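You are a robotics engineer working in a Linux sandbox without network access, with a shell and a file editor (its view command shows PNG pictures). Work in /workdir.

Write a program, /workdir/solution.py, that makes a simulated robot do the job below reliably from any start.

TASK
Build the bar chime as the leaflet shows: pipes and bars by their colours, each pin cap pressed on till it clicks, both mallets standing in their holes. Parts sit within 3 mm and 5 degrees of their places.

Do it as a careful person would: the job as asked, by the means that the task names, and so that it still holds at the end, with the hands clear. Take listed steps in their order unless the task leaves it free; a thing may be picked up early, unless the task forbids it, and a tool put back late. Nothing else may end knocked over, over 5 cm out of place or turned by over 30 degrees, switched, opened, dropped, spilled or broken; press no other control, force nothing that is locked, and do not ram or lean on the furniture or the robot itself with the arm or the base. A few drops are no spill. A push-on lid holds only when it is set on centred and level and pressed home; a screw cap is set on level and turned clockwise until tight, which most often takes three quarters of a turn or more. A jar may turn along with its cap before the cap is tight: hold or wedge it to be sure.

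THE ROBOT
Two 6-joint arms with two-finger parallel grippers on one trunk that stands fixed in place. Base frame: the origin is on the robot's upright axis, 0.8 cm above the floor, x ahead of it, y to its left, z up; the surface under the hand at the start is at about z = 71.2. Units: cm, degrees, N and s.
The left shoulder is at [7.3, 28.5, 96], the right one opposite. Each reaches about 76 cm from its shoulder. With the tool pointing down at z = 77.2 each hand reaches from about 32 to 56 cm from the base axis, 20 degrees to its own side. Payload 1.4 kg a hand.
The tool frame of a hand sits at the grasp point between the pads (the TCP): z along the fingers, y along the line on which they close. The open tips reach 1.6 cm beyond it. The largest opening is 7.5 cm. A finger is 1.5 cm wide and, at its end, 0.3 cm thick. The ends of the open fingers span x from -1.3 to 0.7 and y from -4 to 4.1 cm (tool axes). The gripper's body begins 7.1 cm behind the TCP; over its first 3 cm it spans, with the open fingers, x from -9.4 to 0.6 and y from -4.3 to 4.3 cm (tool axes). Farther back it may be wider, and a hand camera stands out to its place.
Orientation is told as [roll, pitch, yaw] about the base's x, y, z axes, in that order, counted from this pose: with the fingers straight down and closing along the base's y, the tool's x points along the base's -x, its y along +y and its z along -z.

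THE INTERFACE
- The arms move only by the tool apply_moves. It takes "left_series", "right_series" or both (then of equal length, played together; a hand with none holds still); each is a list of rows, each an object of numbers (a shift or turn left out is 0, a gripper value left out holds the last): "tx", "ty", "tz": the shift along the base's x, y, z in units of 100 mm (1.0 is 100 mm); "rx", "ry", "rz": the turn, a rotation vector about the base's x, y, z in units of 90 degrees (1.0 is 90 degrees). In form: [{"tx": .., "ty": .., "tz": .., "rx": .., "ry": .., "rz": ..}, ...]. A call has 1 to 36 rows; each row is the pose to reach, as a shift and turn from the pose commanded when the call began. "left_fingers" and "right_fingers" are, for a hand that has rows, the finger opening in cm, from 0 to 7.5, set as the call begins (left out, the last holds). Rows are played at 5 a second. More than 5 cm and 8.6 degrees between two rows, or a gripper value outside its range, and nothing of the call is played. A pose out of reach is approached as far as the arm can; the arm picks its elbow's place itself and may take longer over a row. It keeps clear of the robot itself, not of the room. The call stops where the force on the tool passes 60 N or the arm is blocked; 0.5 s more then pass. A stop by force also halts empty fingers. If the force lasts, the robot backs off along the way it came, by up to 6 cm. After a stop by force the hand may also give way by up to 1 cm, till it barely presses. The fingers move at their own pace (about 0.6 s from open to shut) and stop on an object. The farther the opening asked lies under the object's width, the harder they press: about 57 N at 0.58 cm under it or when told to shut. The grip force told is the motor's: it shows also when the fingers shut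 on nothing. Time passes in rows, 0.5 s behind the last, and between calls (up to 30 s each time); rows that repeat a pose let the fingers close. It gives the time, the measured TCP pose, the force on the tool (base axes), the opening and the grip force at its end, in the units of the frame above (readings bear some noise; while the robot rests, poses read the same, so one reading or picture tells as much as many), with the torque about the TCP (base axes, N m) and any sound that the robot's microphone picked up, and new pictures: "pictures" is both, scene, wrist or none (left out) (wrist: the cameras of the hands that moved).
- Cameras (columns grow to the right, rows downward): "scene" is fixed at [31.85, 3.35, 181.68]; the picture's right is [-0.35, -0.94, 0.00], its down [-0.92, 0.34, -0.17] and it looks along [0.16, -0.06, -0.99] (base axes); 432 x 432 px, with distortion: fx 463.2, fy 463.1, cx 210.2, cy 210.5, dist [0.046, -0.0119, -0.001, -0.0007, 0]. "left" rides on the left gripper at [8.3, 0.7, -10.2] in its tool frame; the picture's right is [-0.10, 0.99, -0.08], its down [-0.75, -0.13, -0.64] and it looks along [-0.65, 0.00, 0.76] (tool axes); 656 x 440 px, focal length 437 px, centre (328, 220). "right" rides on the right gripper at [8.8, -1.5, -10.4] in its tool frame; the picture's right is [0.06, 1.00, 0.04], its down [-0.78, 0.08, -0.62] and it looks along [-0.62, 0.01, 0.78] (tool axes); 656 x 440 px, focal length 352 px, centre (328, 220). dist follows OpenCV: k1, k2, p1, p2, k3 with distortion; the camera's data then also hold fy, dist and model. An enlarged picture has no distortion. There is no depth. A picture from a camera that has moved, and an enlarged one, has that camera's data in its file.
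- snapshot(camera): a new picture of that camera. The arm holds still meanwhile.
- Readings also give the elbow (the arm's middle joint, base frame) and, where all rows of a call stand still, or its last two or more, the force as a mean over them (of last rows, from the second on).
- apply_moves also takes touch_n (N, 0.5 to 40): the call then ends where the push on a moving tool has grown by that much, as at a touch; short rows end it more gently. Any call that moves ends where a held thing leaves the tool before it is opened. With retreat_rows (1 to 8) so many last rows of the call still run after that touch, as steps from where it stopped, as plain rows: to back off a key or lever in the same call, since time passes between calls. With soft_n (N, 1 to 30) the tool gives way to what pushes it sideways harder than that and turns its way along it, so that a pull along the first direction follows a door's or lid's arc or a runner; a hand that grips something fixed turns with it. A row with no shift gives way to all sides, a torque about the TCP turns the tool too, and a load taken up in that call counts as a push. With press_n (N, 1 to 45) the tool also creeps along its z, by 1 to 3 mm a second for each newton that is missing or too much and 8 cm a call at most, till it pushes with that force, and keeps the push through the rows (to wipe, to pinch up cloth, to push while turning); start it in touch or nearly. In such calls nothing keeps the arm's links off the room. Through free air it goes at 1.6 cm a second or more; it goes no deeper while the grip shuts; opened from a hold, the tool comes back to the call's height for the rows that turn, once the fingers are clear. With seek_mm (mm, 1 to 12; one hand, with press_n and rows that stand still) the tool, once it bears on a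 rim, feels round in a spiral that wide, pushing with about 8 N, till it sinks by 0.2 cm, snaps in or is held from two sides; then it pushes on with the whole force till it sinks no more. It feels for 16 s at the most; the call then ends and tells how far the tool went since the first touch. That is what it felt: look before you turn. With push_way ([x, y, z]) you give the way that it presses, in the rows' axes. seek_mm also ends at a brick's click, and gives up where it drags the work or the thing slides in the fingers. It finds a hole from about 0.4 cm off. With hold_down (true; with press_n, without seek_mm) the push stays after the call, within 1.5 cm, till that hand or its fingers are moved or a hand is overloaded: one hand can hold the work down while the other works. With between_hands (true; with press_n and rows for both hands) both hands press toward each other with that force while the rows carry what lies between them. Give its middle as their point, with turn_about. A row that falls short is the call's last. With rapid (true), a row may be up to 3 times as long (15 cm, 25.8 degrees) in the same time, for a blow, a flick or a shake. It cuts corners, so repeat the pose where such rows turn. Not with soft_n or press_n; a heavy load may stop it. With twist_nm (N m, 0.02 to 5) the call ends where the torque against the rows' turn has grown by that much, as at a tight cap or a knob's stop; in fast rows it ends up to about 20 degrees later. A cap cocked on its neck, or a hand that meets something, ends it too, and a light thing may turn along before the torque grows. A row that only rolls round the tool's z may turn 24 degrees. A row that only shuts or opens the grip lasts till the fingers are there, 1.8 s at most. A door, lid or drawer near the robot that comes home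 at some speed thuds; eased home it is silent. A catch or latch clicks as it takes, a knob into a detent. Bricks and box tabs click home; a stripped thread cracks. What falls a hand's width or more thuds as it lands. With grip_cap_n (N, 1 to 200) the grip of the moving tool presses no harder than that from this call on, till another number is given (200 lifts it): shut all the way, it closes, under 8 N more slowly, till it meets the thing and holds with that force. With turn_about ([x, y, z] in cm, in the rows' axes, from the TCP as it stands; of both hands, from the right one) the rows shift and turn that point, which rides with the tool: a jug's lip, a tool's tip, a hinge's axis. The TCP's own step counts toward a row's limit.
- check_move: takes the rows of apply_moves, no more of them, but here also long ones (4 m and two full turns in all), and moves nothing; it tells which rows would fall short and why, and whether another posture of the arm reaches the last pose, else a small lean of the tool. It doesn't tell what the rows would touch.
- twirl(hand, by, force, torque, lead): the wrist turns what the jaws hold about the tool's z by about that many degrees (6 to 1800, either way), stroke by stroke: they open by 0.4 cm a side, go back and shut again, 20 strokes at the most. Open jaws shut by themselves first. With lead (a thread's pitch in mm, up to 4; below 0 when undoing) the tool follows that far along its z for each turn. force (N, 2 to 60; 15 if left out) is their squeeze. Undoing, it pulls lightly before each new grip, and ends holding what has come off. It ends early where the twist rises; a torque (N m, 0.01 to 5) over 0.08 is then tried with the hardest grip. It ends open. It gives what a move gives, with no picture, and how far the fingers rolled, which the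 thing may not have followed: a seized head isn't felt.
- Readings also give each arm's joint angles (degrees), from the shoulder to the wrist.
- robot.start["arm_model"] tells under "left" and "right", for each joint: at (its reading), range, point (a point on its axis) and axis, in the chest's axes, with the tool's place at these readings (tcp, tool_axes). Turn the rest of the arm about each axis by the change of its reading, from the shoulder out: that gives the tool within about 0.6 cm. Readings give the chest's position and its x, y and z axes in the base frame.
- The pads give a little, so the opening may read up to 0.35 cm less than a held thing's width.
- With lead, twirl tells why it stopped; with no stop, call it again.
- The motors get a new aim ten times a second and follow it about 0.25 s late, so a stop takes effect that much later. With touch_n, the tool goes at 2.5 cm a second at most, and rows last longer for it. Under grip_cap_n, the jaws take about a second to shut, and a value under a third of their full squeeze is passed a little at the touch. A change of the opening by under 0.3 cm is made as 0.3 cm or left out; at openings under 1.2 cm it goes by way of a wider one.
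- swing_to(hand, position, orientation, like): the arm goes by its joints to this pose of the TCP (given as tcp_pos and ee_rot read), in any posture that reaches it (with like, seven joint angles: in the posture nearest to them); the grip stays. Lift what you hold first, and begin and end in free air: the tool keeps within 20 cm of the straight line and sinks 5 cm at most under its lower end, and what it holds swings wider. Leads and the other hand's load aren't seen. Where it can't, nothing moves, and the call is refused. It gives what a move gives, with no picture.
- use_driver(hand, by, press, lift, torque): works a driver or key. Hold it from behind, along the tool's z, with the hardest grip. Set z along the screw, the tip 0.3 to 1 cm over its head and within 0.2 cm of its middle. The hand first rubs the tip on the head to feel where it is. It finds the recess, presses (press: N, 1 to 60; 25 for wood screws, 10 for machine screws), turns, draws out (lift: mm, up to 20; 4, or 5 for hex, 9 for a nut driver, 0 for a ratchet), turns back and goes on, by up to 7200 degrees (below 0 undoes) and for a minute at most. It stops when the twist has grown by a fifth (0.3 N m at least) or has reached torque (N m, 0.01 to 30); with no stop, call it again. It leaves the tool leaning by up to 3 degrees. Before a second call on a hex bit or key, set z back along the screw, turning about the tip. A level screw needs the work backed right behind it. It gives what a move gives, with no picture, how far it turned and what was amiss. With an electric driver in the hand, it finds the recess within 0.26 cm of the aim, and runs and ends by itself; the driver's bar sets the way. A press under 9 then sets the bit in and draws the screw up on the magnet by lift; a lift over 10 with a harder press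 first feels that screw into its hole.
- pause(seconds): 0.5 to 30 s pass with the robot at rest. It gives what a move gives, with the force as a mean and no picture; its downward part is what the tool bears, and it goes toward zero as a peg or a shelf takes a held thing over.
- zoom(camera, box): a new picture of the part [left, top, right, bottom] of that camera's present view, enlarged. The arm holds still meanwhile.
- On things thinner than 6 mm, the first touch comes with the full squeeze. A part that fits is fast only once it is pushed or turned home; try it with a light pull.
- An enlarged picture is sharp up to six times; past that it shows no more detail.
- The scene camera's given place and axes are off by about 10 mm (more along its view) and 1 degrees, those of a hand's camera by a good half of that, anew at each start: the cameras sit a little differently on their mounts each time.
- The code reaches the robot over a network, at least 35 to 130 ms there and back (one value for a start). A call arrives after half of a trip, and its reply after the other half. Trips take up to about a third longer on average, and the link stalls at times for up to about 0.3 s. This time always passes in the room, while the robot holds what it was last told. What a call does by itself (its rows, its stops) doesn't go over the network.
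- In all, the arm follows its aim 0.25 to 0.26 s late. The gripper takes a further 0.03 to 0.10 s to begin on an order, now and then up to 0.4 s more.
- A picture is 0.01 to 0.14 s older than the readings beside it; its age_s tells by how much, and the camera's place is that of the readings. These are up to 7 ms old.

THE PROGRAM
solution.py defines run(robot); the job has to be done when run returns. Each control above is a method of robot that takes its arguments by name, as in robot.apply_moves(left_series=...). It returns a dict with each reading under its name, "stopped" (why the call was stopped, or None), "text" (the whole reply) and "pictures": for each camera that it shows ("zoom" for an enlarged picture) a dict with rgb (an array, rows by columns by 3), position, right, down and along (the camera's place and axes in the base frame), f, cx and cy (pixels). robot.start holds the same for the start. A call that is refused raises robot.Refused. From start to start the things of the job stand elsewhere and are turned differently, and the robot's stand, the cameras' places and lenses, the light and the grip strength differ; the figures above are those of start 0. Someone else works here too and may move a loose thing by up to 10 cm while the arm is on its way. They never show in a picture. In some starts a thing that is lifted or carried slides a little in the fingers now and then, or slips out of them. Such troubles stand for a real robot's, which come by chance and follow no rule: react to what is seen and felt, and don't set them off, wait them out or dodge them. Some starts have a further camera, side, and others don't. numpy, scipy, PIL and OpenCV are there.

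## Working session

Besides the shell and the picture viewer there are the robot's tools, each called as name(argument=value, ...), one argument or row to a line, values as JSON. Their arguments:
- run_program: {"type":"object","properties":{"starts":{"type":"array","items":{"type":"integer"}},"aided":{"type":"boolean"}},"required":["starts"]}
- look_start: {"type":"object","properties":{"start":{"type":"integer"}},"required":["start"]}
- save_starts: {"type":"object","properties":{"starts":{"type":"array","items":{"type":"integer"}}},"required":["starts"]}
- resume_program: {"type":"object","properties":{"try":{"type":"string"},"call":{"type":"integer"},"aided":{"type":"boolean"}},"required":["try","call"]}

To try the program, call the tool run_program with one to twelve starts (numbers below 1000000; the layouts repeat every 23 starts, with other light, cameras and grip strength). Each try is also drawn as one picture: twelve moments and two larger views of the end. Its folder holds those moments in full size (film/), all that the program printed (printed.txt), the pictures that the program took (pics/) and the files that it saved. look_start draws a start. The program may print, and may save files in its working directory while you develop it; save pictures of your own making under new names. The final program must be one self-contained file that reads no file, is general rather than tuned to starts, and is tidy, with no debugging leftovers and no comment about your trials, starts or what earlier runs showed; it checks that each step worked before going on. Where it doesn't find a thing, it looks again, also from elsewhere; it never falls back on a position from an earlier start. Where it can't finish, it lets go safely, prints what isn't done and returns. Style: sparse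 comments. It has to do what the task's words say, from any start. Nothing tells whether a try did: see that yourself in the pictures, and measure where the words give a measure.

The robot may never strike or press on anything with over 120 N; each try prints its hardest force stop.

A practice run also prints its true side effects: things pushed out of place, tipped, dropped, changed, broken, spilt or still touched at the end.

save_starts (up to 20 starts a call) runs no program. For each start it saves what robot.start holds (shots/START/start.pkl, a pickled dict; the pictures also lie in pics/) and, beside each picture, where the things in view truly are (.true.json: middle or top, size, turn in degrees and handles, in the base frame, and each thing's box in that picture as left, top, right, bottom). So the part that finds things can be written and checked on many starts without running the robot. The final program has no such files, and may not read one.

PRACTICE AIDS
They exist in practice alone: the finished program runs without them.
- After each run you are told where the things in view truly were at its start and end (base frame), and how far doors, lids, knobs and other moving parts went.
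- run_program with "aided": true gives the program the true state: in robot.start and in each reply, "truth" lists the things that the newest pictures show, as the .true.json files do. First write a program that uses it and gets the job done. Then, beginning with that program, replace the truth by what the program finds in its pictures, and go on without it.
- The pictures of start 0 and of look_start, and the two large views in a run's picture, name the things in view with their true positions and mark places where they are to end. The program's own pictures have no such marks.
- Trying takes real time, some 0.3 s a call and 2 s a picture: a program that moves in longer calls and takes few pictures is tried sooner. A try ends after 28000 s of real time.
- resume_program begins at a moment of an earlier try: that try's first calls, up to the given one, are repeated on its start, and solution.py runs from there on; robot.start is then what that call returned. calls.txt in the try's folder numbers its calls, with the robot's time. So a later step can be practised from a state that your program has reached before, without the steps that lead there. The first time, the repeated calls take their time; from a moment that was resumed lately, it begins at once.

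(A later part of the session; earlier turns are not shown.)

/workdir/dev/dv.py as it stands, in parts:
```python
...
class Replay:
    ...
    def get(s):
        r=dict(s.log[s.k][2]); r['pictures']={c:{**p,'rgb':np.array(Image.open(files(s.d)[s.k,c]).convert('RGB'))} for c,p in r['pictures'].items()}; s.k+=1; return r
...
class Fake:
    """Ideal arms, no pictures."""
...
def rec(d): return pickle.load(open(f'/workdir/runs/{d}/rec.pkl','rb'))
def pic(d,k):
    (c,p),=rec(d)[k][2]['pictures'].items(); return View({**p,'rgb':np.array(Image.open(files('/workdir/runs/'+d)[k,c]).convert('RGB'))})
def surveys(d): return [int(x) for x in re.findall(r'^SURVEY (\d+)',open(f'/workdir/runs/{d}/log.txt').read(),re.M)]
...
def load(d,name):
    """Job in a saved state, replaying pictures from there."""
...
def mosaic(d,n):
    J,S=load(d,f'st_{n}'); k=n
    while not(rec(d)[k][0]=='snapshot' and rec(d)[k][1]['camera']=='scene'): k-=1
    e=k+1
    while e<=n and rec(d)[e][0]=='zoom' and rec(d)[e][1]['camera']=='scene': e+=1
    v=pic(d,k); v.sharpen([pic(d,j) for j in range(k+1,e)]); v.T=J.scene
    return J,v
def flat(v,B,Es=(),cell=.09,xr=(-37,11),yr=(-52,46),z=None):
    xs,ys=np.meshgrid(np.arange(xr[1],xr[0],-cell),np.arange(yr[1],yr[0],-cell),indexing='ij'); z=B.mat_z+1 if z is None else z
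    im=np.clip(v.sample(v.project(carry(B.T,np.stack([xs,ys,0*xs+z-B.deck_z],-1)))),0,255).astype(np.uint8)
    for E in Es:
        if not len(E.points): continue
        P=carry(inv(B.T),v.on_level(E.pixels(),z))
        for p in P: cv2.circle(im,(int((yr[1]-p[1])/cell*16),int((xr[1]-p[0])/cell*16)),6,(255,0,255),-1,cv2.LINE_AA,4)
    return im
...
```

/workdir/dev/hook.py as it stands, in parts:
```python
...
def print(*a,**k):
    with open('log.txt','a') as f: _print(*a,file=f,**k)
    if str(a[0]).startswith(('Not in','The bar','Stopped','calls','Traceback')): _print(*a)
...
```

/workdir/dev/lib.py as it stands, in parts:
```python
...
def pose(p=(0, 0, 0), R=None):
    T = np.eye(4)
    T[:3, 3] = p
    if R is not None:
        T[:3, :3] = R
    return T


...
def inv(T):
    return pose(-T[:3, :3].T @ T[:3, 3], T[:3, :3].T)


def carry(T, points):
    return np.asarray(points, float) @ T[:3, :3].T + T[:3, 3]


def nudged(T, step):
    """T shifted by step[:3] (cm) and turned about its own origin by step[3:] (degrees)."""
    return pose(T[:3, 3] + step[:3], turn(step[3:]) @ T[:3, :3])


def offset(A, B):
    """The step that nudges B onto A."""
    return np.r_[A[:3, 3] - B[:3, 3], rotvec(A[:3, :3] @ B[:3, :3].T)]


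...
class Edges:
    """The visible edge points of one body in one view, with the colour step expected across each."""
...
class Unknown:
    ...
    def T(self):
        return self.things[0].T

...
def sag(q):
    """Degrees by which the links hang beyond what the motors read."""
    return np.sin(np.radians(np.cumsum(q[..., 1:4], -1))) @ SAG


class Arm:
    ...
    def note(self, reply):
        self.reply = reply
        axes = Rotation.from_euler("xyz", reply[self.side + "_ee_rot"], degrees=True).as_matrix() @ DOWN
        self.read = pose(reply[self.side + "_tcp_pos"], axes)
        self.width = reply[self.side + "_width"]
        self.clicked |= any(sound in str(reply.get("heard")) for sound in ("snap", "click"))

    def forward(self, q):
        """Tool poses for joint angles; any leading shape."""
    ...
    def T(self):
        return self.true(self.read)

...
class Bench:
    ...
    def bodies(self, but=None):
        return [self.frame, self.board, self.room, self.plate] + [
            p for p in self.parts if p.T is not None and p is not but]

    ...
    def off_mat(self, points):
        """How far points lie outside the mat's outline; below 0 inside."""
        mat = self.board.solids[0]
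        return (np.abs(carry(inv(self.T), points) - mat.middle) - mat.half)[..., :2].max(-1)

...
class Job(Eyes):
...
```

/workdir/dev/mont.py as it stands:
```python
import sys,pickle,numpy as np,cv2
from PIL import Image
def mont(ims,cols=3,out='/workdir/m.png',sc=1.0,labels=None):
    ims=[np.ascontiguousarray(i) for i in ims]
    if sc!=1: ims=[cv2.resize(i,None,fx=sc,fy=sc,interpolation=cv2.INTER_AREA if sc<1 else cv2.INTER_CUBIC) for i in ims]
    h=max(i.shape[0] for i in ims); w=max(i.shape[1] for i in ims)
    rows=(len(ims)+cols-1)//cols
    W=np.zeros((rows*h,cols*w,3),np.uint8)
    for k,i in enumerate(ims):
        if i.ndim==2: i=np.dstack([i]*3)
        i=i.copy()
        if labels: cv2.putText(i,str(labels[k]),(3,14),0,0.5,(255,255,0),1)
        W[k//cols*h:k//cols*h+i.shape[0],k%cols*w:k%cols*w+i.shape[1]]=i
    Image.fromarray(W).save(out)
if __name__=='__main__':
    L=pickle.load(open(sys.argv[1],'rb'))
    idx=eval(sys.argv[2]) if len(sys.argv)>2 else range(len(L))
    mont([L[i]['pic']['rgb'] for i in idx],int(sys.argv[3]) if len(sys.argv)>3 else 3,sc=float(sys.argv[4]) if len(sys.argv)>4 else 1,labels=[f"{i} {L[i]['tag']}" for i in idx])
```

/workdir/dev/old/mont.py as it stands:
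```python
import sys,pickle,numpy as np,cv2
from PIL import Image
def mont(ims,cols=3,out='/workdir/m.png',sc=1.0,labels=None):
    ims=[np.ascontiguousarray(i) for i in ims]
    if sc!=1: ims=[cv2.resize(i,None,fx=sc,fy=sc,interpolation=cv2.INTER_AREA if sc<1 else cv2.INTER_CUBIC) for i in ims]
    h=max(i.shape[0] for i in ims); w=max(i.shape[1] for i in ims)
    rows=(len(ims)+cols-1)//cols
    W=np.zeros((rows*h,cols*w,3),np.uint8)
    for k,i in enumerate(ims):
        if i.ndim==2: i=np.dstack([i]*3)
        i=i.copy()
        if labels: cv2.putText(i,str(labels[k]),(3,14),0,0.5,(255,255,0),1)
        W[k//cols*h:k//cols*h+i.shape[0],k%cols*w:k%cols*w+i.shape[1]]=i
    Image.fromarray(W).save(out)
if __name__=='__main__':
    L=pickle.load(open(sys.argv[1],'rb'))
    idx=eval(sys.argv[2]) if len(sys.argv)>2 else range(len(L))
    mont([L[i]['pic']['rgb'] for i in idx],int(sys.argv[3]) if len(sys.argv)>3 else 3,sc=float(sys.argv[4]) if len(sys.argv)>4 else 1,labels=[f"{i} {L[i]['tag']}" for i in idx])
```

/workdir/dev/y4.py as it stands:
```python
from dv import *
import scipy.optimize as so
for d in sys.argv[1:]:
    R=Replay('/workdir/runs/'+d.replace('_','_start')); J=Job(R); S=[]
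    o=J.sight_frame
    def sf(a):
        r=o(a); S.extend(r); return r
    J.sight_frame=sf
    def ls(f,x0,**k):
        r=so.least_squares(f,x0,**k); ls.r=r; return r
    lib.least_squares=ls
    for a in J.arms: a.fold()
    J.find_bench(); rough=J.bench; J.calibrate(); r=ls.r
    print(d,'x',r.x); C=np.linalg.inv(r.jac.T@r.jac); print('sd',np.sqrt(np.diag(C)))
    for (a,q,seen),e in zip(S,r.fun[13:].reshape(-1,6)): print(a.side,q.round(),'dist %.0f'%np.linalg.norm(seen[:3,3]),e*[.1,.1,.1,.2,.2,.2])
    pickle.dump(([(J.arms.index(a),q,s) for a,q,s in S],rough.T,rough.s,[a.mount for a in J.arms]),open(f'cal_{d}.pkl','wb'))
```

View /workdir/m.png

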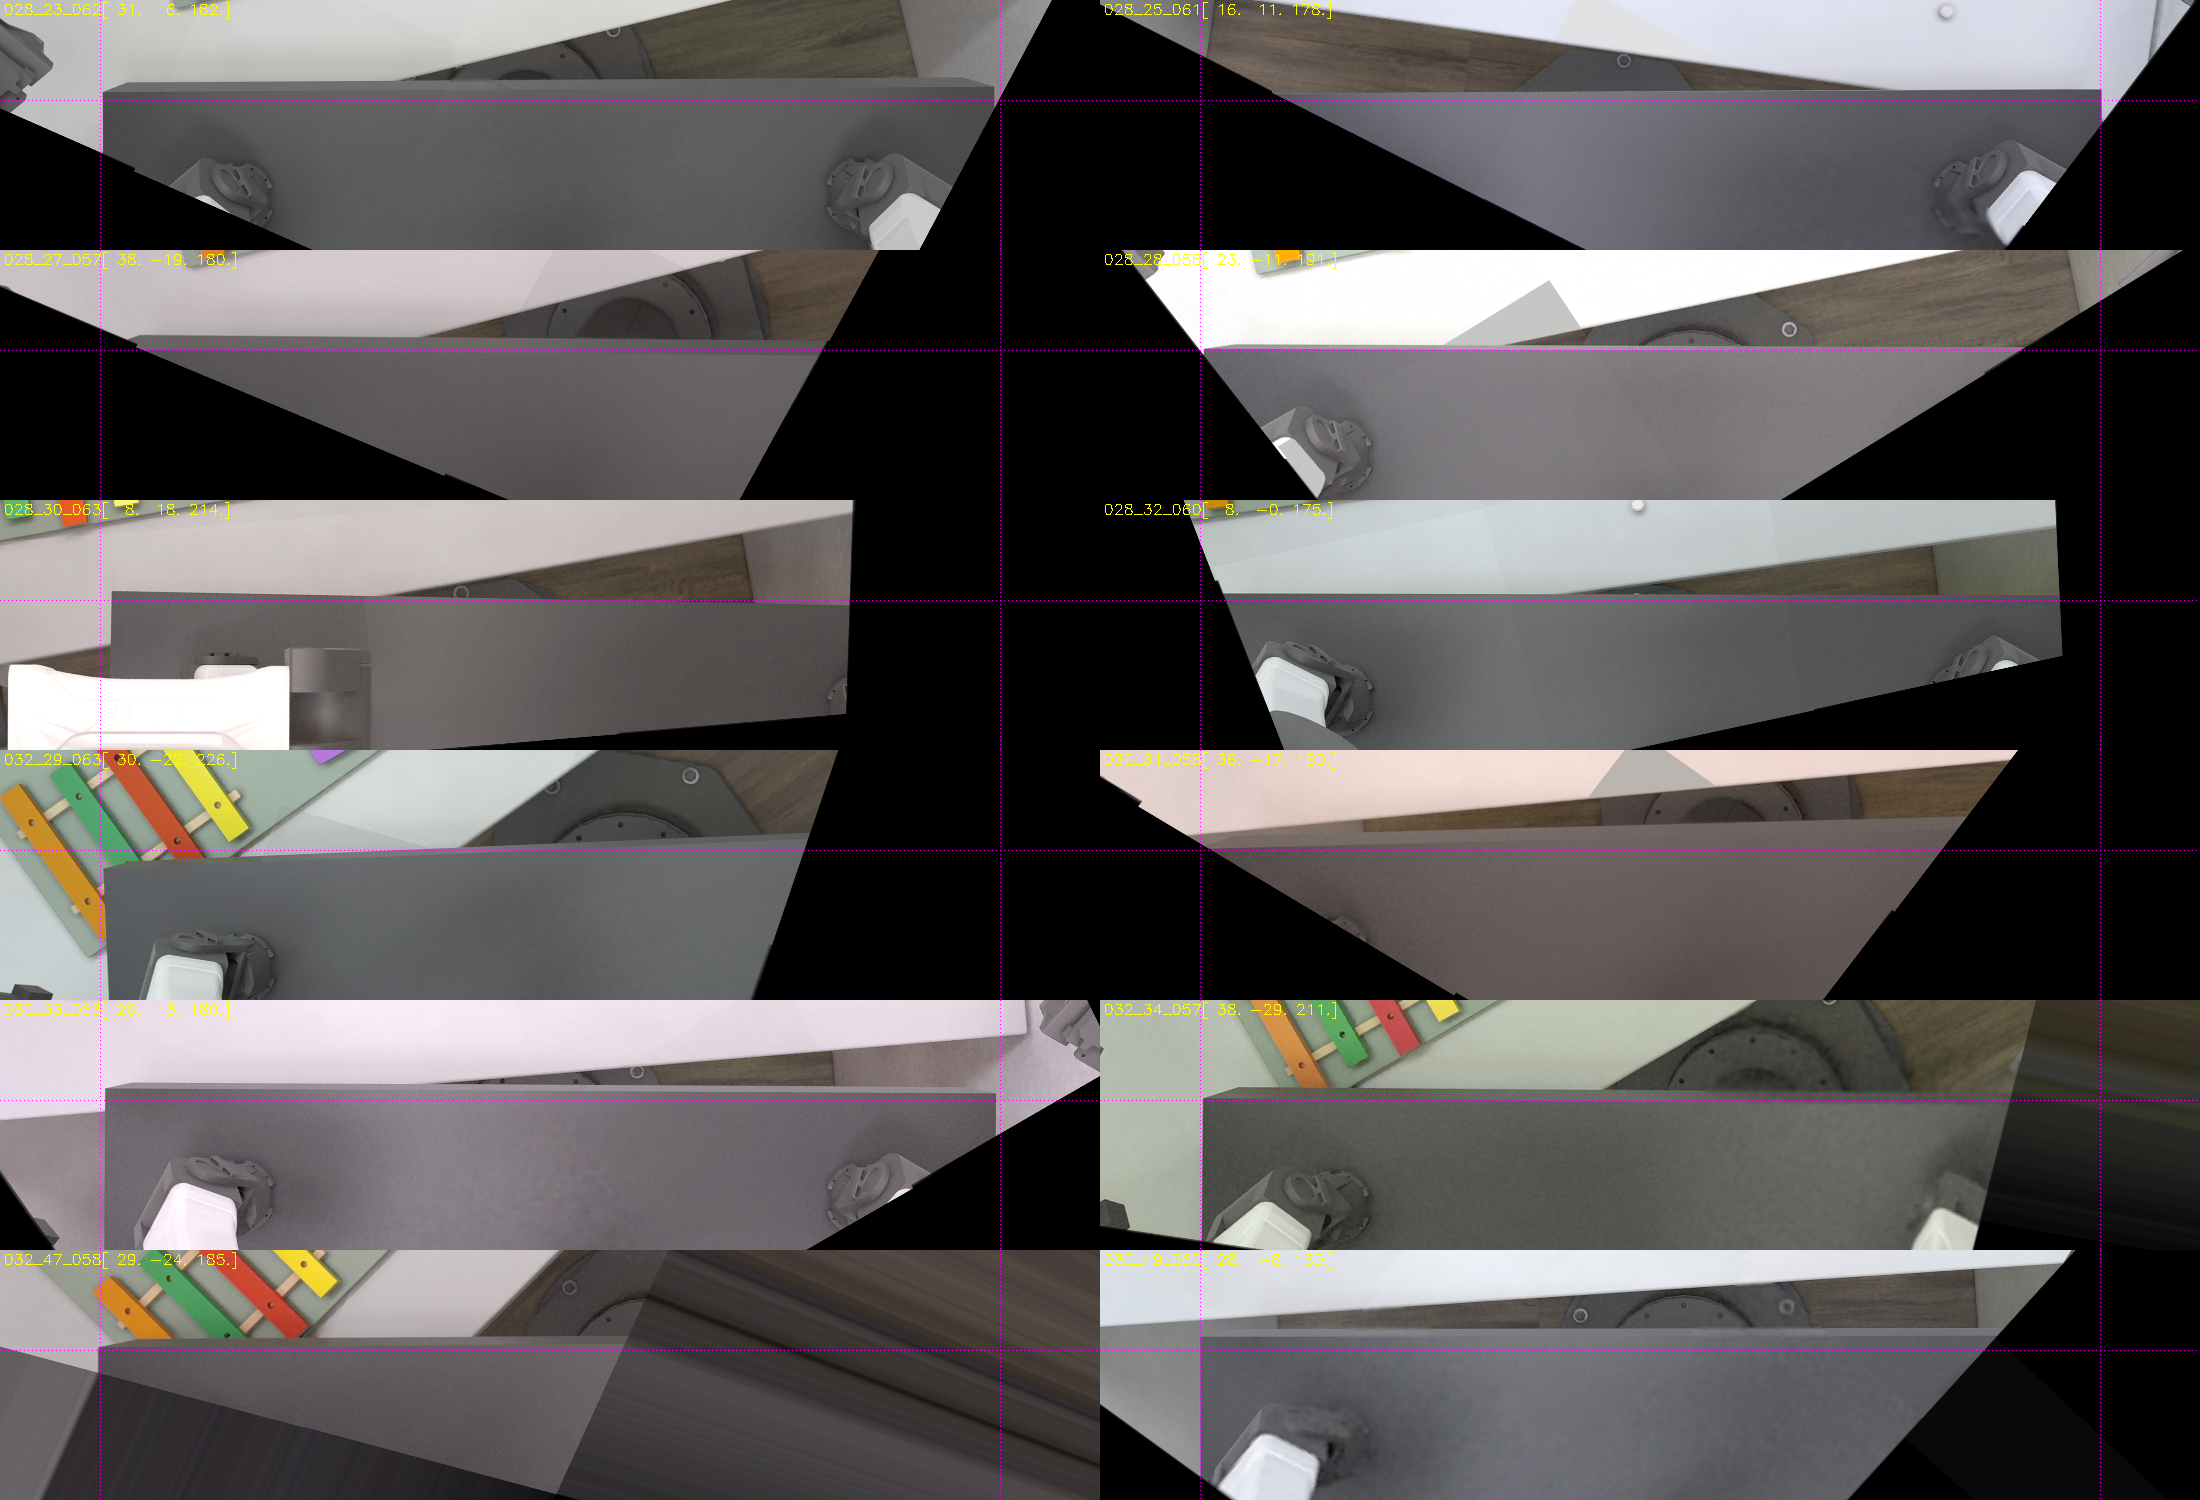

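```bash
cd /workdir/dev && cat > y8.py <<'EOF'
from dv import *
for d,n in (('032_start29',211),('032_start47',239),('032_start31',206)):
    J,S=load(d,f'st_{n}'); B=J.bench; st=J.robot.start
    print(d,st['chest position'],st['chest axes'],[a.base for a in J.arms],[a.zero for a in J.arms]); print('   red/purple',B.pipes[0].T[:2,3],B.pipes[5].T[:2,3],'bars',B.bars[0].T[:2,3],B.bars[5].T[:2,3], B.s)
    for k in (0,5,30,60,100,200,400,600):
        r=next(l[2] for l in rec(d)[k:] if 'chest axes' in l[2]); print('    ',k,r['chest position'],r['chest axes'])
EOF
python y8.py
```

```text
032_start29 [0.01, -0.0, 95.99] [[1.0, 0.0004, 0.0], [-0.0004, 1.0, 0.0], [0.0, 0.0, 1.0]] [array([ 6.01, 30.  , 95.99]), array([  6.01, -30.  ,  95.99])] [array([-2.92, -0.72,  0.86,  4.1 , -2.45, -2.84]), array([ 2.21, -0.4 , -0.56, -0.31,  0.35, -1.82])]
   red/purple [39.86 38.43] [52.03 21.47] bars [19.64 43.39] [27.72 20.05] 1.020432413970216
     0 [0.01, -0.0, 95.99] [[1.0, 0.0004, 0.0], [-0.0004, 1.0, 0.0], [0.0, 0.0, 1.0]]
     5 [0.01, -0.0, 95.99] [[1.0, 0.0, 0.0], [0.0, 1.0, 0.0], [0.0, 0.0, 1.0]]
     30 [0.01, -0.0, 95.99] [[1.0, 0.0, 0.0], [0.0, 1.0, 0.0], [0.0, 0.0, 1.0]]
     60 [0.01, -0.0, 95.99] [[1.0, 0.0, 0.0], [0.0, 1.0, 0.0], [0.0, 0.0, 1.0]]
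     100 [0.01, -0.0, 95.99] [[1.0, 0.0, 0.0], [0.0, 1.0, 0.0], [0.0, 0.0, 1.0]]
     200 [0.01, -0.0, 95.99] [[1.0, 0.0, 0.0], [0.0, 1.0, 0.0], [0.0, 0.0, 1.0]]
     400 [0.01, -0.0, 95.99] [[1.0, 0.0, 0.0], [0.0, 1.0, 0.0], [0.0, 0.0, 1.0]]
     600 [0.01, -0.0, 95.99] [[1.0, 0.0, 0.0], [0.0, 1.0, 0.0], [0.0, 0.0, 1.0]]
032_start47 [0.01, -0.01, 96.0] [[1.0, 0.0001, 0.0], [-0.0001, 1.0, 0.0], [0.0, 0.0, 1.0]] [array([ 6.01, 29.99, 96.  ]), array([  6.01, -30.01,  96.  ])] [array([ 0.02, -0.89,  0.44,  0.42,  1.09, -1.66]), array([-0.59,  0.05,  0.18,  0.77, -1.53,  1.91])]
   red/purple [43.36 35.04] [58.36 20.07] bars [22.48 36.45] [37.36 12.99] 1.0311472064837115
     0 [0.01, -0.01, 96.0] [[1.0, 0.0001, 0.0], [-0.0001, 1.0, 0.0], [0.0, 0.0, 1.0]]
     5 [0.01, -0.01, 96.0] [[1.0, 0.0, 0.0], [0.0, 1.0, 0.0], [0.0, 0.0, 1.0]]
     30 [0.01, -0.01, 96.0] [[1.0, 0.0, 0.0], [0.0, 1.0, 0.0], [0.0, 0.0, 1.0]]
     60 [0.01, -0.01, 96.0] [[1.0, 0.0, 0.0], [0.0, 1.0, 0.0], [0.0, 0.0, 1.0]]
     100 [0.01, -0.01, 96.0] [[1.0, 0.0, 0.0], [0.0, 1.0, 0.0], [0.0, 0.0, 1.0]]
     200 [0.01, -0.01, 96.0] [[1.0, 0.0, 0.0], [0.0, 1.0, 0.0], [0.0, 0.0, 1.0]]
     400 [0.01, -0.01, 96.0] [[1.0, 0.0, 0.0], [0.0, 1.0, 0.0], [0.0, 0.0, 1.0]]
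     600 [0.01, -0.01, 96.0] [[1.0, 0.0, 0.0], [0.0, 1.0, 0.0], [0.0, 0.0, 1.0]]
032_start31 [-0.0, 0.0, 96.01] [[1.0, 0.0, 0.0], [0.0, 1.0, 0.0], [0.0, 0.0, 1.0]] [array([ 6.  , 30.  , 96.01]), array([  6.  , -30.  ,  96.01])] [array([-2.46, -0.61, -0.14,  0.26, -2.13, -0.88]), array([ 1.13, -0.66, -0.51, -2.86,  0.09,  2.7 ])]
   red/purple [54.5  18.54] [56.36 -2.77] bars [39.12 33.36] [40.69  6.13] 1.0447997484308282
     0 [-0.0, 0.0, 96.01] [[1.0, 0.0, 0.0], [0.0, 1.0, 0.0], [0.0, 0.0, 1.0]]
     5 [-0.0, 0.0, 96.01] [[1.0, 0.0, 0.0], [0.0, 1.0, 0.0], [0.0, 0.0, 1.0]]
     30 [-0.0, 0.0, 96.01] [[1.0, 0.0, 0.0], [0.0, 1.0, 0.0], [0.0, 0.0, 1.0]]
     60 [-0.0, 0.0, 96.01] [[1.0, 0.0, 0.0], [0.0, 1.0, 0.0], [0.0, 0.0, 1.0]]
     100 [-0.0, 0.0, 96.01] [[1.0, 0.0, 0.0], [0.0, 1.0, 0.0], [0.0, 0.0, 1.0]]
     200 [-0.0, 0.0, 96.01] [[1.0, 0.0, 0.0], [0.0, 1.0, 0.0], [0.0, 0.0, 1.0]]
     400 [-0.0, 0.0, 96.01] [[1.0, 0.0, 0.0], [0.0, 1.0, 0.0], [0.0, 0.0, 1.0]]
     600 [-0.0, 0.0, 96.01] [[1.0, 0.0, 0.0], [0.0, 1.0, 0.0], [0.0, 0.0, 1.0]]
```

```bash
cd /workdir/dev && cat > y9.py <<'EOF'
from dv import *
for d in ['032_start29','032_start47','032_start31','032_start33','032_start34','032_start49']:
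    J,S=load(d,f'st_{surveys(d)[0]}')
    for a in J.arms:
        D=[]
        for l in rec(d)[::7]:
            r=l[2]
            if 'left_tcp_pos' not in r: continue
            a.note(r); q=np.delete(r[a.side+'_joint angles'],2); D.append(offset(a.read,a.forward(q)))
        print(d,a.side,np.mean(D,0),np.std(D,0),a.zero)
EOF
python y9.py
```

```text
032_start29 left [-0.01 -0.    0.01  0.   -0.01  0.  ] [0.02 0.03 0.03 0.05 0.05 0.05] [-2.92 -0.72  0.86  4.1  -2.45 -2.84]
032_start29 right [-0.01 -0.    0.01 -0.01 -0.   -0.  ] [0.02 0.02 0.03 0.04 0.06 0.06] [ 2.21 -0.4  -0.56 -0.31  0.35 -1.82]
032_start47 left [-0.01  0.01  0.    0.01 -0.   -0.01] [0.02 0.02 0.03 0.04 0.05 0.05] [ 0.02 -0.89  0.44  0.42  1.09 -1.66]
032_start47 right [-0.01  0.01 -0.   -0.    0.   -0.01] [0.02 0.02 0.02 0.05 0.06 0.05] [-0.59  0.05  0.18  0.77 -1.53  1.91]
032_start31 left [-0.   -0.   -0.01  0.    0.01 -0.  ] [0.03 0.02 0.03 0.04 0.05 0.05] [-2.46 -0.61 -0.14  0.26 -2.13 -0.88]
032_start31 right [ 0.   -0.   -0.   -0.01 -0.02 -0.  ] [0.02 0.02 0.02 0.04 0.05 0.06] [ 1.13 -0.66 -0.51 -2.86  0.09  2.7 ]
032_start33 left [-0.02 -0.02  0.    0.    0.    0.  ] [0.02 0.02 0.03 0.04 0.06 0.06] [ 0.24 -0.89  0.31 -1.07 -0.19 -2.91]
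032_start33 right [-0.02 -0.02 -0.   -0.01  0.    0.  ] [0.02 0.02 0.02 0.04 0.05 0.05] [-0.47 -0.21 -0.1   0.25  0.21  2.27]
032_start34 left [-0.02  0.    0.02  0.    0.    0.  ] [0.03 0.02 0.03 0.04 0.06 0.05] [-0.07 -0.76 -0.15  1.33 -1.14  1.93]
032_start34 right [-0.03  0.    0.02  0.    0.01  0.02] [0.02 0.02 0.03 0.04 0.05 0.06] [-0.2  -0.19 -0.38  3.24  2.03  2.33]
032_start49 left [-0.01  0.01 -0.02  0.01 -0.01 -0.01] [0.02 0.02 0.03 0.04 0.05 0.06] [-0.03 -0.72 -0.4  -1.15  0.56 -1.67]
032_start49 right [-0.01  0.01 -0.02 -0.   -0.    0.  ] [0.03 0.02 0.02 0.04 0.05 0.05] [-0.38 -0.5  -0.18 -1.31 -1.11  1.42]
```

```bash
cd /workdir/dev; (OMP_NUM_THREADS=1 python y4.py 032_29 032_31 032_33 032_34 032_49 028_23 > y4a.txt 2>&1 & OMP_NUM_THREADS=1 python y4.py 028_25 028_27 028_28 028_30 028_32 > y4b.txt 2>&1; wait); ls cal_*; grep -h " x \|Error" y4a.txt y4b.txt; grep -A16 "032_29" y4a.txt
```

```text
cal_028_23.pkl
cal_028_25.pkl
cal_028_27.pkl
cal_028_28.pkl
cal_028_30.pkl
cal_028_32.pkl
cal_032_29.pkl
cal_032_31.pkl
cal_032_33.pkl
cal_032_34.pkl
cal_032_47.pkl
cal_032_49.pkl
032_29 x [-3.11  1.26  1.68  2.4  -0.02 -2.92 -0.72  0.86  4.1  -2.45 -2.84  2.21 -0.4  -0.56 -0.31  0.35 -1.82]
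032_31 x [ 0.22  2.22 -0.09  1.37  0.02 -2.46 -0.61 -0.14  0.26 -2.13 -0.88  1.13 -0.66 -0.51 -2.86  0.09  2.7 ]
032_33 x [-1.24 -1.69  0.31  0.01 -0.02  0.24 -0.89  0.31 -1.07 -0.19 -2.91 -0.47 -0.21 -0.1   0.25  0.21  2.27]
032_34 x [-0.64 -0.38 -0.32 -0.59 -0.   -0.07 -0.76 -0.15  1.33 -1.14  1.93 -0.2  -0.19 -0.38  3.24  2.03  2.33]
032_49 x [ 0.29 -0.2  -0.46  0.55  0.01 -0.03 -0.72 -0.4  -1.15  0.56 -1.67 -0.38 -0.5  -0.18 -1.31 -1.11  1.42]
028_23 x [ 0.69  0.54 -0.51 -0.47  0.01  0.38 -0.67  0.13 -0.87  2.99 -0.37 -0.33 -0.49 -0.14 -1.55 -1.93 -0.79]
028_25 x [-0.02  0.29  0.78 -0.6  -0.01 -1.15 -0.52 -0.48  1.37 -2.18  0.91  0.47 -0.56 -0.41  0.36  0.9  -2.18]
028_27 x [-1.54  0.2  -0.27  0.21  0.01  0.89 -0.37 -0.26  1.09  1.43  1.18 -0.68 -0.46  0.19  2.05  0.15 -1.73]
028_28 x [-3.37 -0.3   1.33 -0.62 -0.01 -1.02 -0.16 -0.33  2.4  -2.06  2.57 -0.74 -0.45 -0.46  3.08 -0.59 -0.96]
028_30 x [-0.02  0.03  0.41 -1.26 -0.01  1.23 -0.73  0.38  0.64  1.02 -0.96 -1.92  0.07  0.25  4.22 -2.43 -2.21]
028_32 x [-0.96 -0.8  -0.57  0.3   0.   -0.5  -0.87  0.53  0.82 -1.03 -1.47 -0.39 -0.21 -0.2   2.05 -0.37 -1.05]
032_29 x [-3.11  1.26  1.68  2.4  -0.02 -2.92 -0.72  0.86  4.1  -2.45 -2.84  2.21 -0.4  -0.56 -0.31  0.35 -1.82]
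sd [0.09 0.14 0.19 0.16 0.   0.19 0.2  0.44 0.45 0.07 0.15 0.12 0.26 0.46 0.41 0.09 0.13]
left [  9.   6.  95.  63.  86. -14.] dist 32 [-0.06  0.   -0.06  0.05  0.22  0.14]
left [ 33. -24. 147.  19. 112.  26.] dist 34 [-0.18  0.04 -0.01  0.1  -0.04  0.11]
left [ -2. -28. 149.  18.  72. -20.] dist 31 [-0.13 -0.08 -0.02  0.03  0.03 -0.12]
left [-56. -22. 143.  50.  48. -76.] dist 42 [ 0.21  0.24  0.03  0.83 -0.29  0.12]
left [ 66.   6. 111.  74. 132. 106.] dist 46 [ 0.08 -0.02  0.06 -0.22 -0.04 -0.19]
left [  4.  34.  66.  79.  91. 112.] dist 29 [ 0.07 -0.16  0.    0.12  0.37 -0.04]
right [ 27.  12. 105.  28.  61. -36.] dist 49 [-0.13  0.05 -0.02  0.1   0.04  0.15]
right [ 39.  36.  78.  31.  62. -36.] dist 35 [-0.15  0.12 -0.04  0.3   0.12  0.19]
right [53. 22. 74. 52. 87. -6.] dist 44 [-0.02 -0.01  0.    0.02  0.01 -0.01]
right [53. 25. 96. 15. 85. -5.] dist 35 [ 0.01  0.04 -0.02  0.11 -0.04 -0.04]
right [ 64.   6. 114.  19. 109.  21.] dist 45 [ 0.17 -0.03  0.12 -0.13 -0.17 -0.25]
right [ 69.  44.  63.  44. 125.  49.] dist 33 [ 0.04 -0.04  0.01 -0.22 -0.16 -0.08]
right [ 26.  43.  58.  60.  51. -63.] dist 43 [ 0.08 -0.1  -0.03  0.28  0.17 -0.01]
032_31 x [ 0.22  2.22 -0.09  1.37  0.02 -2.46 -0.61 -0.14  0.26 -2.13 -0.88  1.13 -0.66 -0.51 -2.86  0.09  2.7 ]
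sd [0.08 0.1  0.17 0.12 0.   0.13 0.17 0.38 0.38 0.06 0.13 0.1  0.2  0.36 0.37 0.07 0.12]
```

```bash
cd /workdir/dev && cat > y10.py <<'EOF'
from dv import *
TR={'032_29':[(42.4,37.2),(44.6,33.7),(47,30.3),(49.2,26.8),(51.6,23.3),(53.8,19.7),84.3],
'032_31':[(54.3,17.3),(54.5,13),(54.8,8.8),(55.2,4.6),(55.4,.3),(55.6,-4),82.6],
'032_33':[(51.5,24.2),(51.9,20),(52.2,15.9),(52.55,11.7),(53,7.5),(53.3,3.4),83.2],
'032_34':[(46.3,26.4),(48.3,22.9),(50.5,19.5),(52.5,16.1),(54.5,12.6),(56.6,9.1),82.0],
'032_47':[(43.9,34.7),(47,31.7),(49.9,28.7),(52.9,25.6),(56,22.6),(58.9,19.6),82.5],
'032_49':[(54.6,24.1),(54.8,20.1),(55.1,16.1),(55.3,12.1),(55.6,8.1),(55.9,4.1),82.1]}
A=Job(Fake(0)).arms
for d,t in TR.items():
    S,F0,s0,M=pickle.load(open(f'cal_{d}.pkl','rb')); P=np.array(t[:6]); st=pickle.load(open(f"/workdir/runs/{d.replace('_','_start')}/start.pkl",'rb'))
    def errors(x):
        frame=nudged(F0,np.r_[x[:3],0,0,x[3]]); out=[x[5:17]/2.5,x[4:5]/.05,x[17:]/3,(frame[:3,3]-np.r_[P.mean(0),t[6]-1.856*s0])/.02]
        for k,q,seen in S:
            z=x[5:17].reshape(2,6)[k]; T=pose(x[17:].reshape(2,3)[k])@A[k].forward(q+z+sag(q))@M[k]@pose(seen[:3,3]*(1+x[4]),seen[:3,:3]); out.append(offset(T,frame)/[.1,.1,.1,.2,.2,.2])
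        return np.concatenate(out)
    r=least_squares(errors,np.zeros(23),loss='soft_l1',f_scale=2); x=r.x; sd=np.sqrt(np.diag(np.linalg.inv(r.jac.T@r.jac)))
    print(d,'rms',(r.fun[22:].reshape(-1,6)*[.1,.1,.1,.2,.2,.2]).std(0),'s',s0*(1+x[4]))
    for k in (0,1):
        z=x[5:17].reshape(2,6)[k]; q=np.delete(st[A[k].side+'_joint angles'],2)
        print('   ',z,'shift',x[17:].reshape(2,3)[k],'sd',sd[17:].reshape(2,3)[k],'home err',offset(A[k].forward(q+z),A[k].forward(q))[:3],q.round())
EOF
python y10.py
```

```text
032_29 rms [0.12 0.1  0.05 0.26 0.17 0.13] s 1.0208339149601608
    [-0.61 -0.74  0.82  4.15 -2.46 -2.83] shift [2.2  0.13 0.05] sd [0.11 0.94 0.26] home err [-2.    0.85  0.46] [29. 12. 84. 83. 90. 29.]
    [-0.06 -0.32 -0.72 -0.24  0.36 -1.81] shift [-0.21  0.11  0.05] sd [1.37 1.   0.29] home err [ 0.24 -0.41  0.41] [-28.   5.  93.  82.  91. -28.]
032_31 rms [0.06 0.07 0.06 0.23 0.13 0.12] s 1.045677045483881
    [-0.95 -0.62 -0.2   0.3  -2.14 -0.79] shift [0.08 0.1  0.17] sd [0.56 1.16 0.26] home err [-0.05  0.06  0.58] [48. 25. 71. 84. 90. 48.]
    [-0.18 -0.57 -0.45 -3.01  0.1   2.76] shift [-1.39 -0.12  0.28] sd [0.88 1.19 0.23] home err [1.42 0.04 0.22] [-2.  9. 93. 79. 90. -3.]
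032_33 rms [0.06 0.08 0.07 0.26 0.17 0.13] s 1.025635032479382
    [-0.22 -0.89  0.54 -1.28 -0.2  -3.07] shift [-0.18 -0.23  0.43] sd [0.39 1.11 0.23] home err [0.26 0.07 0.23] [46. 22. 74. 84. 90. 46.]
    [-0.29 -0.38 -0.15  0.46  0.19  2.2 ] shift [0.11 0.07 0.2 ] sd [1.04 1.1  0.23] home err [-0.1  -0.06  0.26] [14. 11. 88. 80. 90. 15.]
032_34 rms [0.07 0.09 0.04 0.21 0.1  0.15] s 0.977998801449421
    [-0.19 -0.7   0.22  0.92 -1.13  1.95] shift [0.74 0.46 0.07] sd [0.31 1.07 0.22] home err [-0.51  0.04  0.4 ] [45. 18. 82. 80. 90. 44.]
    [-0.07 -0.34 -1.2   4.17  2.01  2.33] shift [ 0.86  0.45 -0.59] sd [1.13 1.06 0.29] home err [-0.86 -0.96  0.82] [27.  9. 93. 78. 90. 27.]
032_47 rms [0.08 0.08 0.1  0.24 0.16 0.15] s 1.0300782759558937
    [ 0.   -0.91  0.66  0.24  1.08 -1.71] shift [ 0.57 -0.4   0.32] sd [0.12 1.04 0.25] home err [-0.32  0.54  0.17] [14. 11. 90. 79. 90. 14.]
    [-0.69 -0.19 -0.06  1.23 -1.55  1.88] shift [ 0.5  -0.24 -0.04] sd [1.33 1.04 0.37] home err [-0.39  0.51  0.13] [-27.   5.  98.  77.  91. -27.]
032_49 rms [0.08 0.1  0.07 0.24 0.15 0.11] s 0.9808533138087436
    [-0.22 -0.7  -0.28 -1.27  0.55 -1.74] shift [-0.58 -0.43  0.21] sd [0.37 1.16 0.22] home err [ 0.64 -0.08  0.37] [43. 14. 87. 79. 90. 43.]
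    [-0.34 -0.59 -0.18 -1.22 -1.13  1.38] shift [-0.47 -0.27  0.09] sd [1.03 1.16 0.22] home err [0.49 0.37 0.25] [11.  6. 90. 84. 90. 11.]
```

```bash
cd /workdir/dev && cat > y11.py <<'EOF'
exec(open('y10.py').read().split('for d,t in TR')[0])
for d,t in TR.items():
  S,F0,s0,M=pickle.load(open(f'cal_{d}.pkl','rb')); P=np.array(t[:6]); tr=np.r_[P.mean(0),t[6]-1.856*s0]
  for wb,wt in ((1e-3,1e-3),(3,1e-3),(1e-3,3),(3,3)):
    def errors(x):
        frame=nudged(F0,np.r_[x[:3],0,0,x[3]]); out=[x[5:17]/2.5,x[4:5]/.05,x[17:23]/wb,x[23:]/wt,(frame[:3,3]-tr)/(.02 if wb>1 else 1e3)]
        for k,q,seen in S:
            z=x[5:17].reshape(2,6)[k]; T=pose(x[17:23].reshape(2,3)[k])@A[k].forward(q+z+sag(q))@pose(x[23:].reshape(2,3)[k])@M[k]@pose(seen[:3,3]*(1+x[4]),seen[:3,:3]); out.append(offset(T,frame)/[.1,.1,.1,.2,.2,.2])
        return np.concatenate(out)
    r=least_squares(errors,np.zeros(29),loss='soft_l1',f_scale=2,x_scale='jac'); x=r.x
    print(d,wb,wt,'cost %.0f'%r.cost,'rms',(r.fun[28:].reshape(-1,6)*[.1,.1,.1,.2,.2,.2]).std(0),'frame err',F0[:3,3]+x[:3]-tr)
    if wt>1:
      for k in (0,1): print('   ',x[5:17].reshape(2,6)[k],'base',x[17:23].reshape(2,3)[k],'tool',x[23:].reshape(2,3)[k])
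EOF
python y11.py
```

```text
032_29 0.001 0.001 cost 34 rms [0.12 0.1  0.05 0.26 0.17 0.13] frame err [-2.18  1.5  -0.04]
032_29 3 0.001 cost 34 rms [0.12 0.1  0.05 0.26 0.17 0.13] frame err [-0. -0. -0.]
032_29 0.001 3 cost 32 rms [0.11 0.08 0.05 0.25 0.17 0.13] frame err [-2.17  1.37  0.26]
    [-2.76 -0.85  0.7   4.38 -2.47 -2.76] base [ 0. -0.  0.] tool [-0.14 -0.01 -0.2 ]
    [ 2.19 -0.46 -0.75 -0.06  0.37 -1.78] base [-0.  0. -0.] tool [-0.04 -0.03 -0.27]
032_29 3 3 cost 31 rms [0.11 0.08 0.04 0.26 0.17 0.13] frame err [-0. -0.  0.]
    [-0.6  -0.86  0.81  4.28 -2.47 -2.8 ] base [ 2.21  0.13 -0.2 ] tool [-0.16 -0.01 -0.15]
    [-0.06 -0.63 -0.92  0.28  0.36 -1.8 ] base [-0.09  0.33 -0.78] tool [-0.24 -0.05 -0.52]
032_31 0.001 0.001 cost 25 rms [0.06 0.07 0.06 0.22 0.15 0.13] frame err [ 0.49  1.24 -0.21]
032_31 3 0.001 cost 24 rms [0.06 0.07 0.06 0.23 0.13 0.12] frame err [ 0.  0. -0.]
032_31 0.001 3 cost 24 rms [0.05 0.07 0.06 0.22 0.14 0.13] frame err [ 0.52  1.29 -0.27]
    [-2.48 -0.59 -0.09  0.18 -2.12 -0.85] base [ 0.  0. -0.] tool [0.04 0.07 0.01]
    [ 1.23 -0.62 -0.61 -2.81  0.1   2.73] base [-0. -0.  0.] tool [ 0.04 -0.09  0.07]
032_31 3 3 cost 23 rms [0.05 0.07 0.06 0.22 0.13 0.12] frame err [ 0.  0. -0.]
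    [-0.94 -0.61 -0.21  0.31 -2.12 -0.8 ] base [0.08 0.04 0.17] tool [ 0.02  0.06 -0.03]
    [-0.18 -0.55 -0.47 -3.02  0.11  2.76] base [-1.49 -0.09  0.58] tool [ 0.16 -0.1   0.25]
032_33 0.001 0.001 cost 32 rms [0.05 0.08 0.09 0.29 0.14 0.14] frame err [ 0.11 -0.16 -0.34]
032_33 3 0.001 cost 30 rms [0.06 0.08 0.07 0.26 0.17 0.13] frame err [ 0.  0. -0.]
032_33 0.001 3 cost 31 rms [0.06 0.07 0.08 0.28 0.15 0.14] frame err [ 0.09 -0.16 -0.4 ]
    [ 0.25 -0.86  0.56 -1.34 -0.19 -2.93] base [-0. -0. -0.] tool [-0.04  0.02 -0.05]
    [-0.5  -0.28 -0.22  0.43  0.2   2.27] base [0. 0. 0.] tool [0.12 0.04 0.13]
032_33 3 3 cost 29 rms [0.05 0.08 0.07 0.26 0.17 0.13] frame err [ 0.  0. -0.]
    [-0.22 -0.97  0.6  -1.25 -0.19 -3.07] base [-0.15 -0.29  0.37] tool [-0.1   0.05  0.1 ]
    [-0.29 -0.4   0.13  0.21  0.2   2.2 ] base [0.13 0.15 0.95] tool [ 0.37 -0.05  0.61]
032_34 0.001 0.001 cost 26 rms [0.09 0.09 0.04 0.21 0.1  0.15] frame err [-0.75 -0.56  0.17]
032_34 3 0.001 cost 25 rms [0.07 0.09 0.04 0.21 0.1  0.15] frame err [-0. -0.  0.]
032_34 0.001 3 cost 24 rms [0.09 0.07 0.04 0.21 0.11 0.15] frame err [-0.75 -0.52  0.2 ]
    [-0.11 -0.74  0.03  1.15 -1.14  1.93] base [-0.  0.  0.] tool [-0.01 -0.   -0.29]
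    [-0.19 -0.26 -1.08  3.99  2.01  2.31] base [ 0. -0. -0.] tool [ 0.26 -0.01  0.09]
032_34 3 3 cost 24 rms [0.09 0.07 0.04 0.21 0.11 0.15] frame err [-0. -0.  0.]
    [-0.19 -0.68  0.13  1.   -1.14  1.94] base [ 0.71  0.46 -0.08] tool [ 0.03 -0.01 -0.26]
    [-0.07 -0.32 -1.27  4.23  2.01  2.33] base [ 0.86  0.38 -0.65] tool [ 0.05  0.02 -0.18]
032_47 0.001 0.001 cost 37 rms [0.08 0.08 0.11 0.24 0.15 0.16] frame err [-0.52  0.39 -0.24]
032_47 3 0.001 cost 36 rms [0.08 0.08 0.1  0.24 0.16 0.15] frame err [-0.  0. -0.]
032_47 0.001 3 cost 34 rms [0.07 0.06 0.12 0.24 0.14 0.16] frame err [-0.61  0.44 -0.81]
    [-0.03 -0.87  1.05 -0.2   1.08 -1.61] base [-0. -0. -0.] tool [0.09 0.03 0.44]
    [-0.39  0.1  -0.    0.87 -1.5   1.97] base [0. 0. 0.] tool [ 0.23 -0.13  0.73]
032_47 3 3 cost 32 rms [0.06 0.06 0.11 0.24 0.16 0.15] frame err [-0.  0. -0.]
    [-0.06 -0.97  1.19 -0.25  1.08 -1.72] base [ 0.69 -0.45  0.86] tool [0.06 0.05 0.61]
    [-0.62 -0.27 -0.09  1.33 -1.52  1.88] base [ 0.52 -0.01  0.6 ] tool [ 0.28 -0.2   0.88]
032_49 0.001 0.001 cost 29 rms [0.08 0.1  0.07 0.25 0.13 0.11] frame err [ 0.55  0.26 -0.17]
032_49 3 0.001 cost 28 rms [0.08 0.1  0.07 0.24 0.15 0.11] frame err [ 0.  0. -0.]
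032_49 0.001 3 cost 25 rms [0.05 0.07 0.08 0.25 0.13 0.11] frame err [ 0.62  0.23 -0.15]
    [-0.07 -0.55 -0.52 -1.19  0.56 -1.64] base [-0. -0.  0.] tool [ 0.11 -0.03 -0.31]
    [-0.31 -0.49 -0.41 -1.1  -1.11  1.41] base [ 0.  0. -0.] tool [ 0.21 -0.18 -0.25]
032_49 3 3 cost 24 rms [0.05 0.07 0.07 0.24 0.15 0.11] frame err [ 0.  0. -0.]
    [-0.25 -0.56 -0.41 -1.28  0.55 -1.75] base [-0.65 -0.42  0.24] tool [ 0.11 -0.01 -0.21]
    [-0.33 -0.65 -0.41 -0.93 -1.13  1.35] base [-0.56 -0.11 -0.02] tool [ 0.18 -0.21 -0.28]
```

```bash
cd /workdir/dev; cat > y12.py <<'EOF'
from dv import *
d='032_start33'
J,v=mosaic(d,544); B=J.bench
for c in B.caps:
    if not c.done: print(carry(inv(B.T),c.T[:3,3]),B.off_mat(c.T[:3,3]),c.T[:3,3])
ims=[flat(v,B,[Edges(v,p,B.bodies(),3) for p in B.caps+[B.board]],cell=.03,xr=(-30,-17),yr=(-45,-27))]
L=rec(d)
ks=[k for k in range(575,615) if L[k][2].get('pictures') and 'scene' not in str(L[k][1])]; print(ks)
ims+= [np.clip(pic(d,k).rgb,0,255).astype(np.uint8) for k in ks][:8]
mont(ims,3)
EOF
python y12.py; sed -n '/^260 yellow/,/^306/p' ../runs/032_start33/log.txt | cut -c1-220
```

```text
[-21.25 -41.02  -7.08] -1.0726833080686404 [ 34.82 -29.01  73.84]
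[-24.32 -34.98  -8.44] 0.45487211806446126 [ 31.24 -23.24  72.47]
[583, 586, 589, 607, 610, 613]
260 yellow bar left (10, -2, 1.1)  466.6
   dip (2.4, -0.15) [ 0.08  0.02 -0.02] [0.   0.07 0.08]
EVENT 267 ['stopped in row 6 (left hand): the held thing left the tool; the commanded pose is now the measured one']
Looking again: left arm: stopped in row 6 (left hand): the held thing left the tool; the commanded pose is now the measured one.
SURVEY 284 yelb -14,21,-6.7; greb -14,32,-6.7; blub -21,-3,-6.7; purb -14,0,-6.7; pinc -21,-41,-7.1; pinc -25,-28,-8.4; pinc -24,-35,-8.4; pinc -29,-31,-8.4; pinc -26,-11,-8.4; pinc -27,-18,-8.4; malm -1,-24,8.5; malm -1
kept 284 call 284
284 yellow bar left (10, -2, 1.1)  487.7
   dip (2.4, -0.15) [-0.08 -0.02  0.01] [0.14 0.02 0.03]
   moved [ 0.03 -0.07  0.18] width -0.07 hold [ 0.07  0.   -0.16  0.    0.21 -0.  ]
   dip (2.6, 1.5) [-0.17  0.07 -0.34] [-0.07  0.02 -0.  ]
   sight 297  [0.89, 0.92, 0.85, 0.88] foot [0.01 0.04 1.4 ] lean [ 0.1 -1.1] dhold [-0.   0.   0.  -0.7 -0.2 -0.2] lag [-0.07  0.02 -0.01]
   dip (1.2, np.float64(-1.5558428380427307)) [-0.19  0.04 -0.3 ] [-0.01 -0.    0.04]
   sight 301  [0.92, 0.91, 0.84, 0.87] foot [-0.02 -0.02 -1.24] lean [ 0.2 -0. ] dhold [ 0.   0.  -0.1  0.1  0.1  0. ] lag [-0.01 -0.01  0.03]
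   sight 306  [0.92, 0.94, 0.83, 0.88] foot [-0.11  0.02 -1.83] lean [ 0.2 -0.8] dhold  lag [-0.22  0.06 -0.53]
306 green bar left (18, -2, 1.1)  536.1
```

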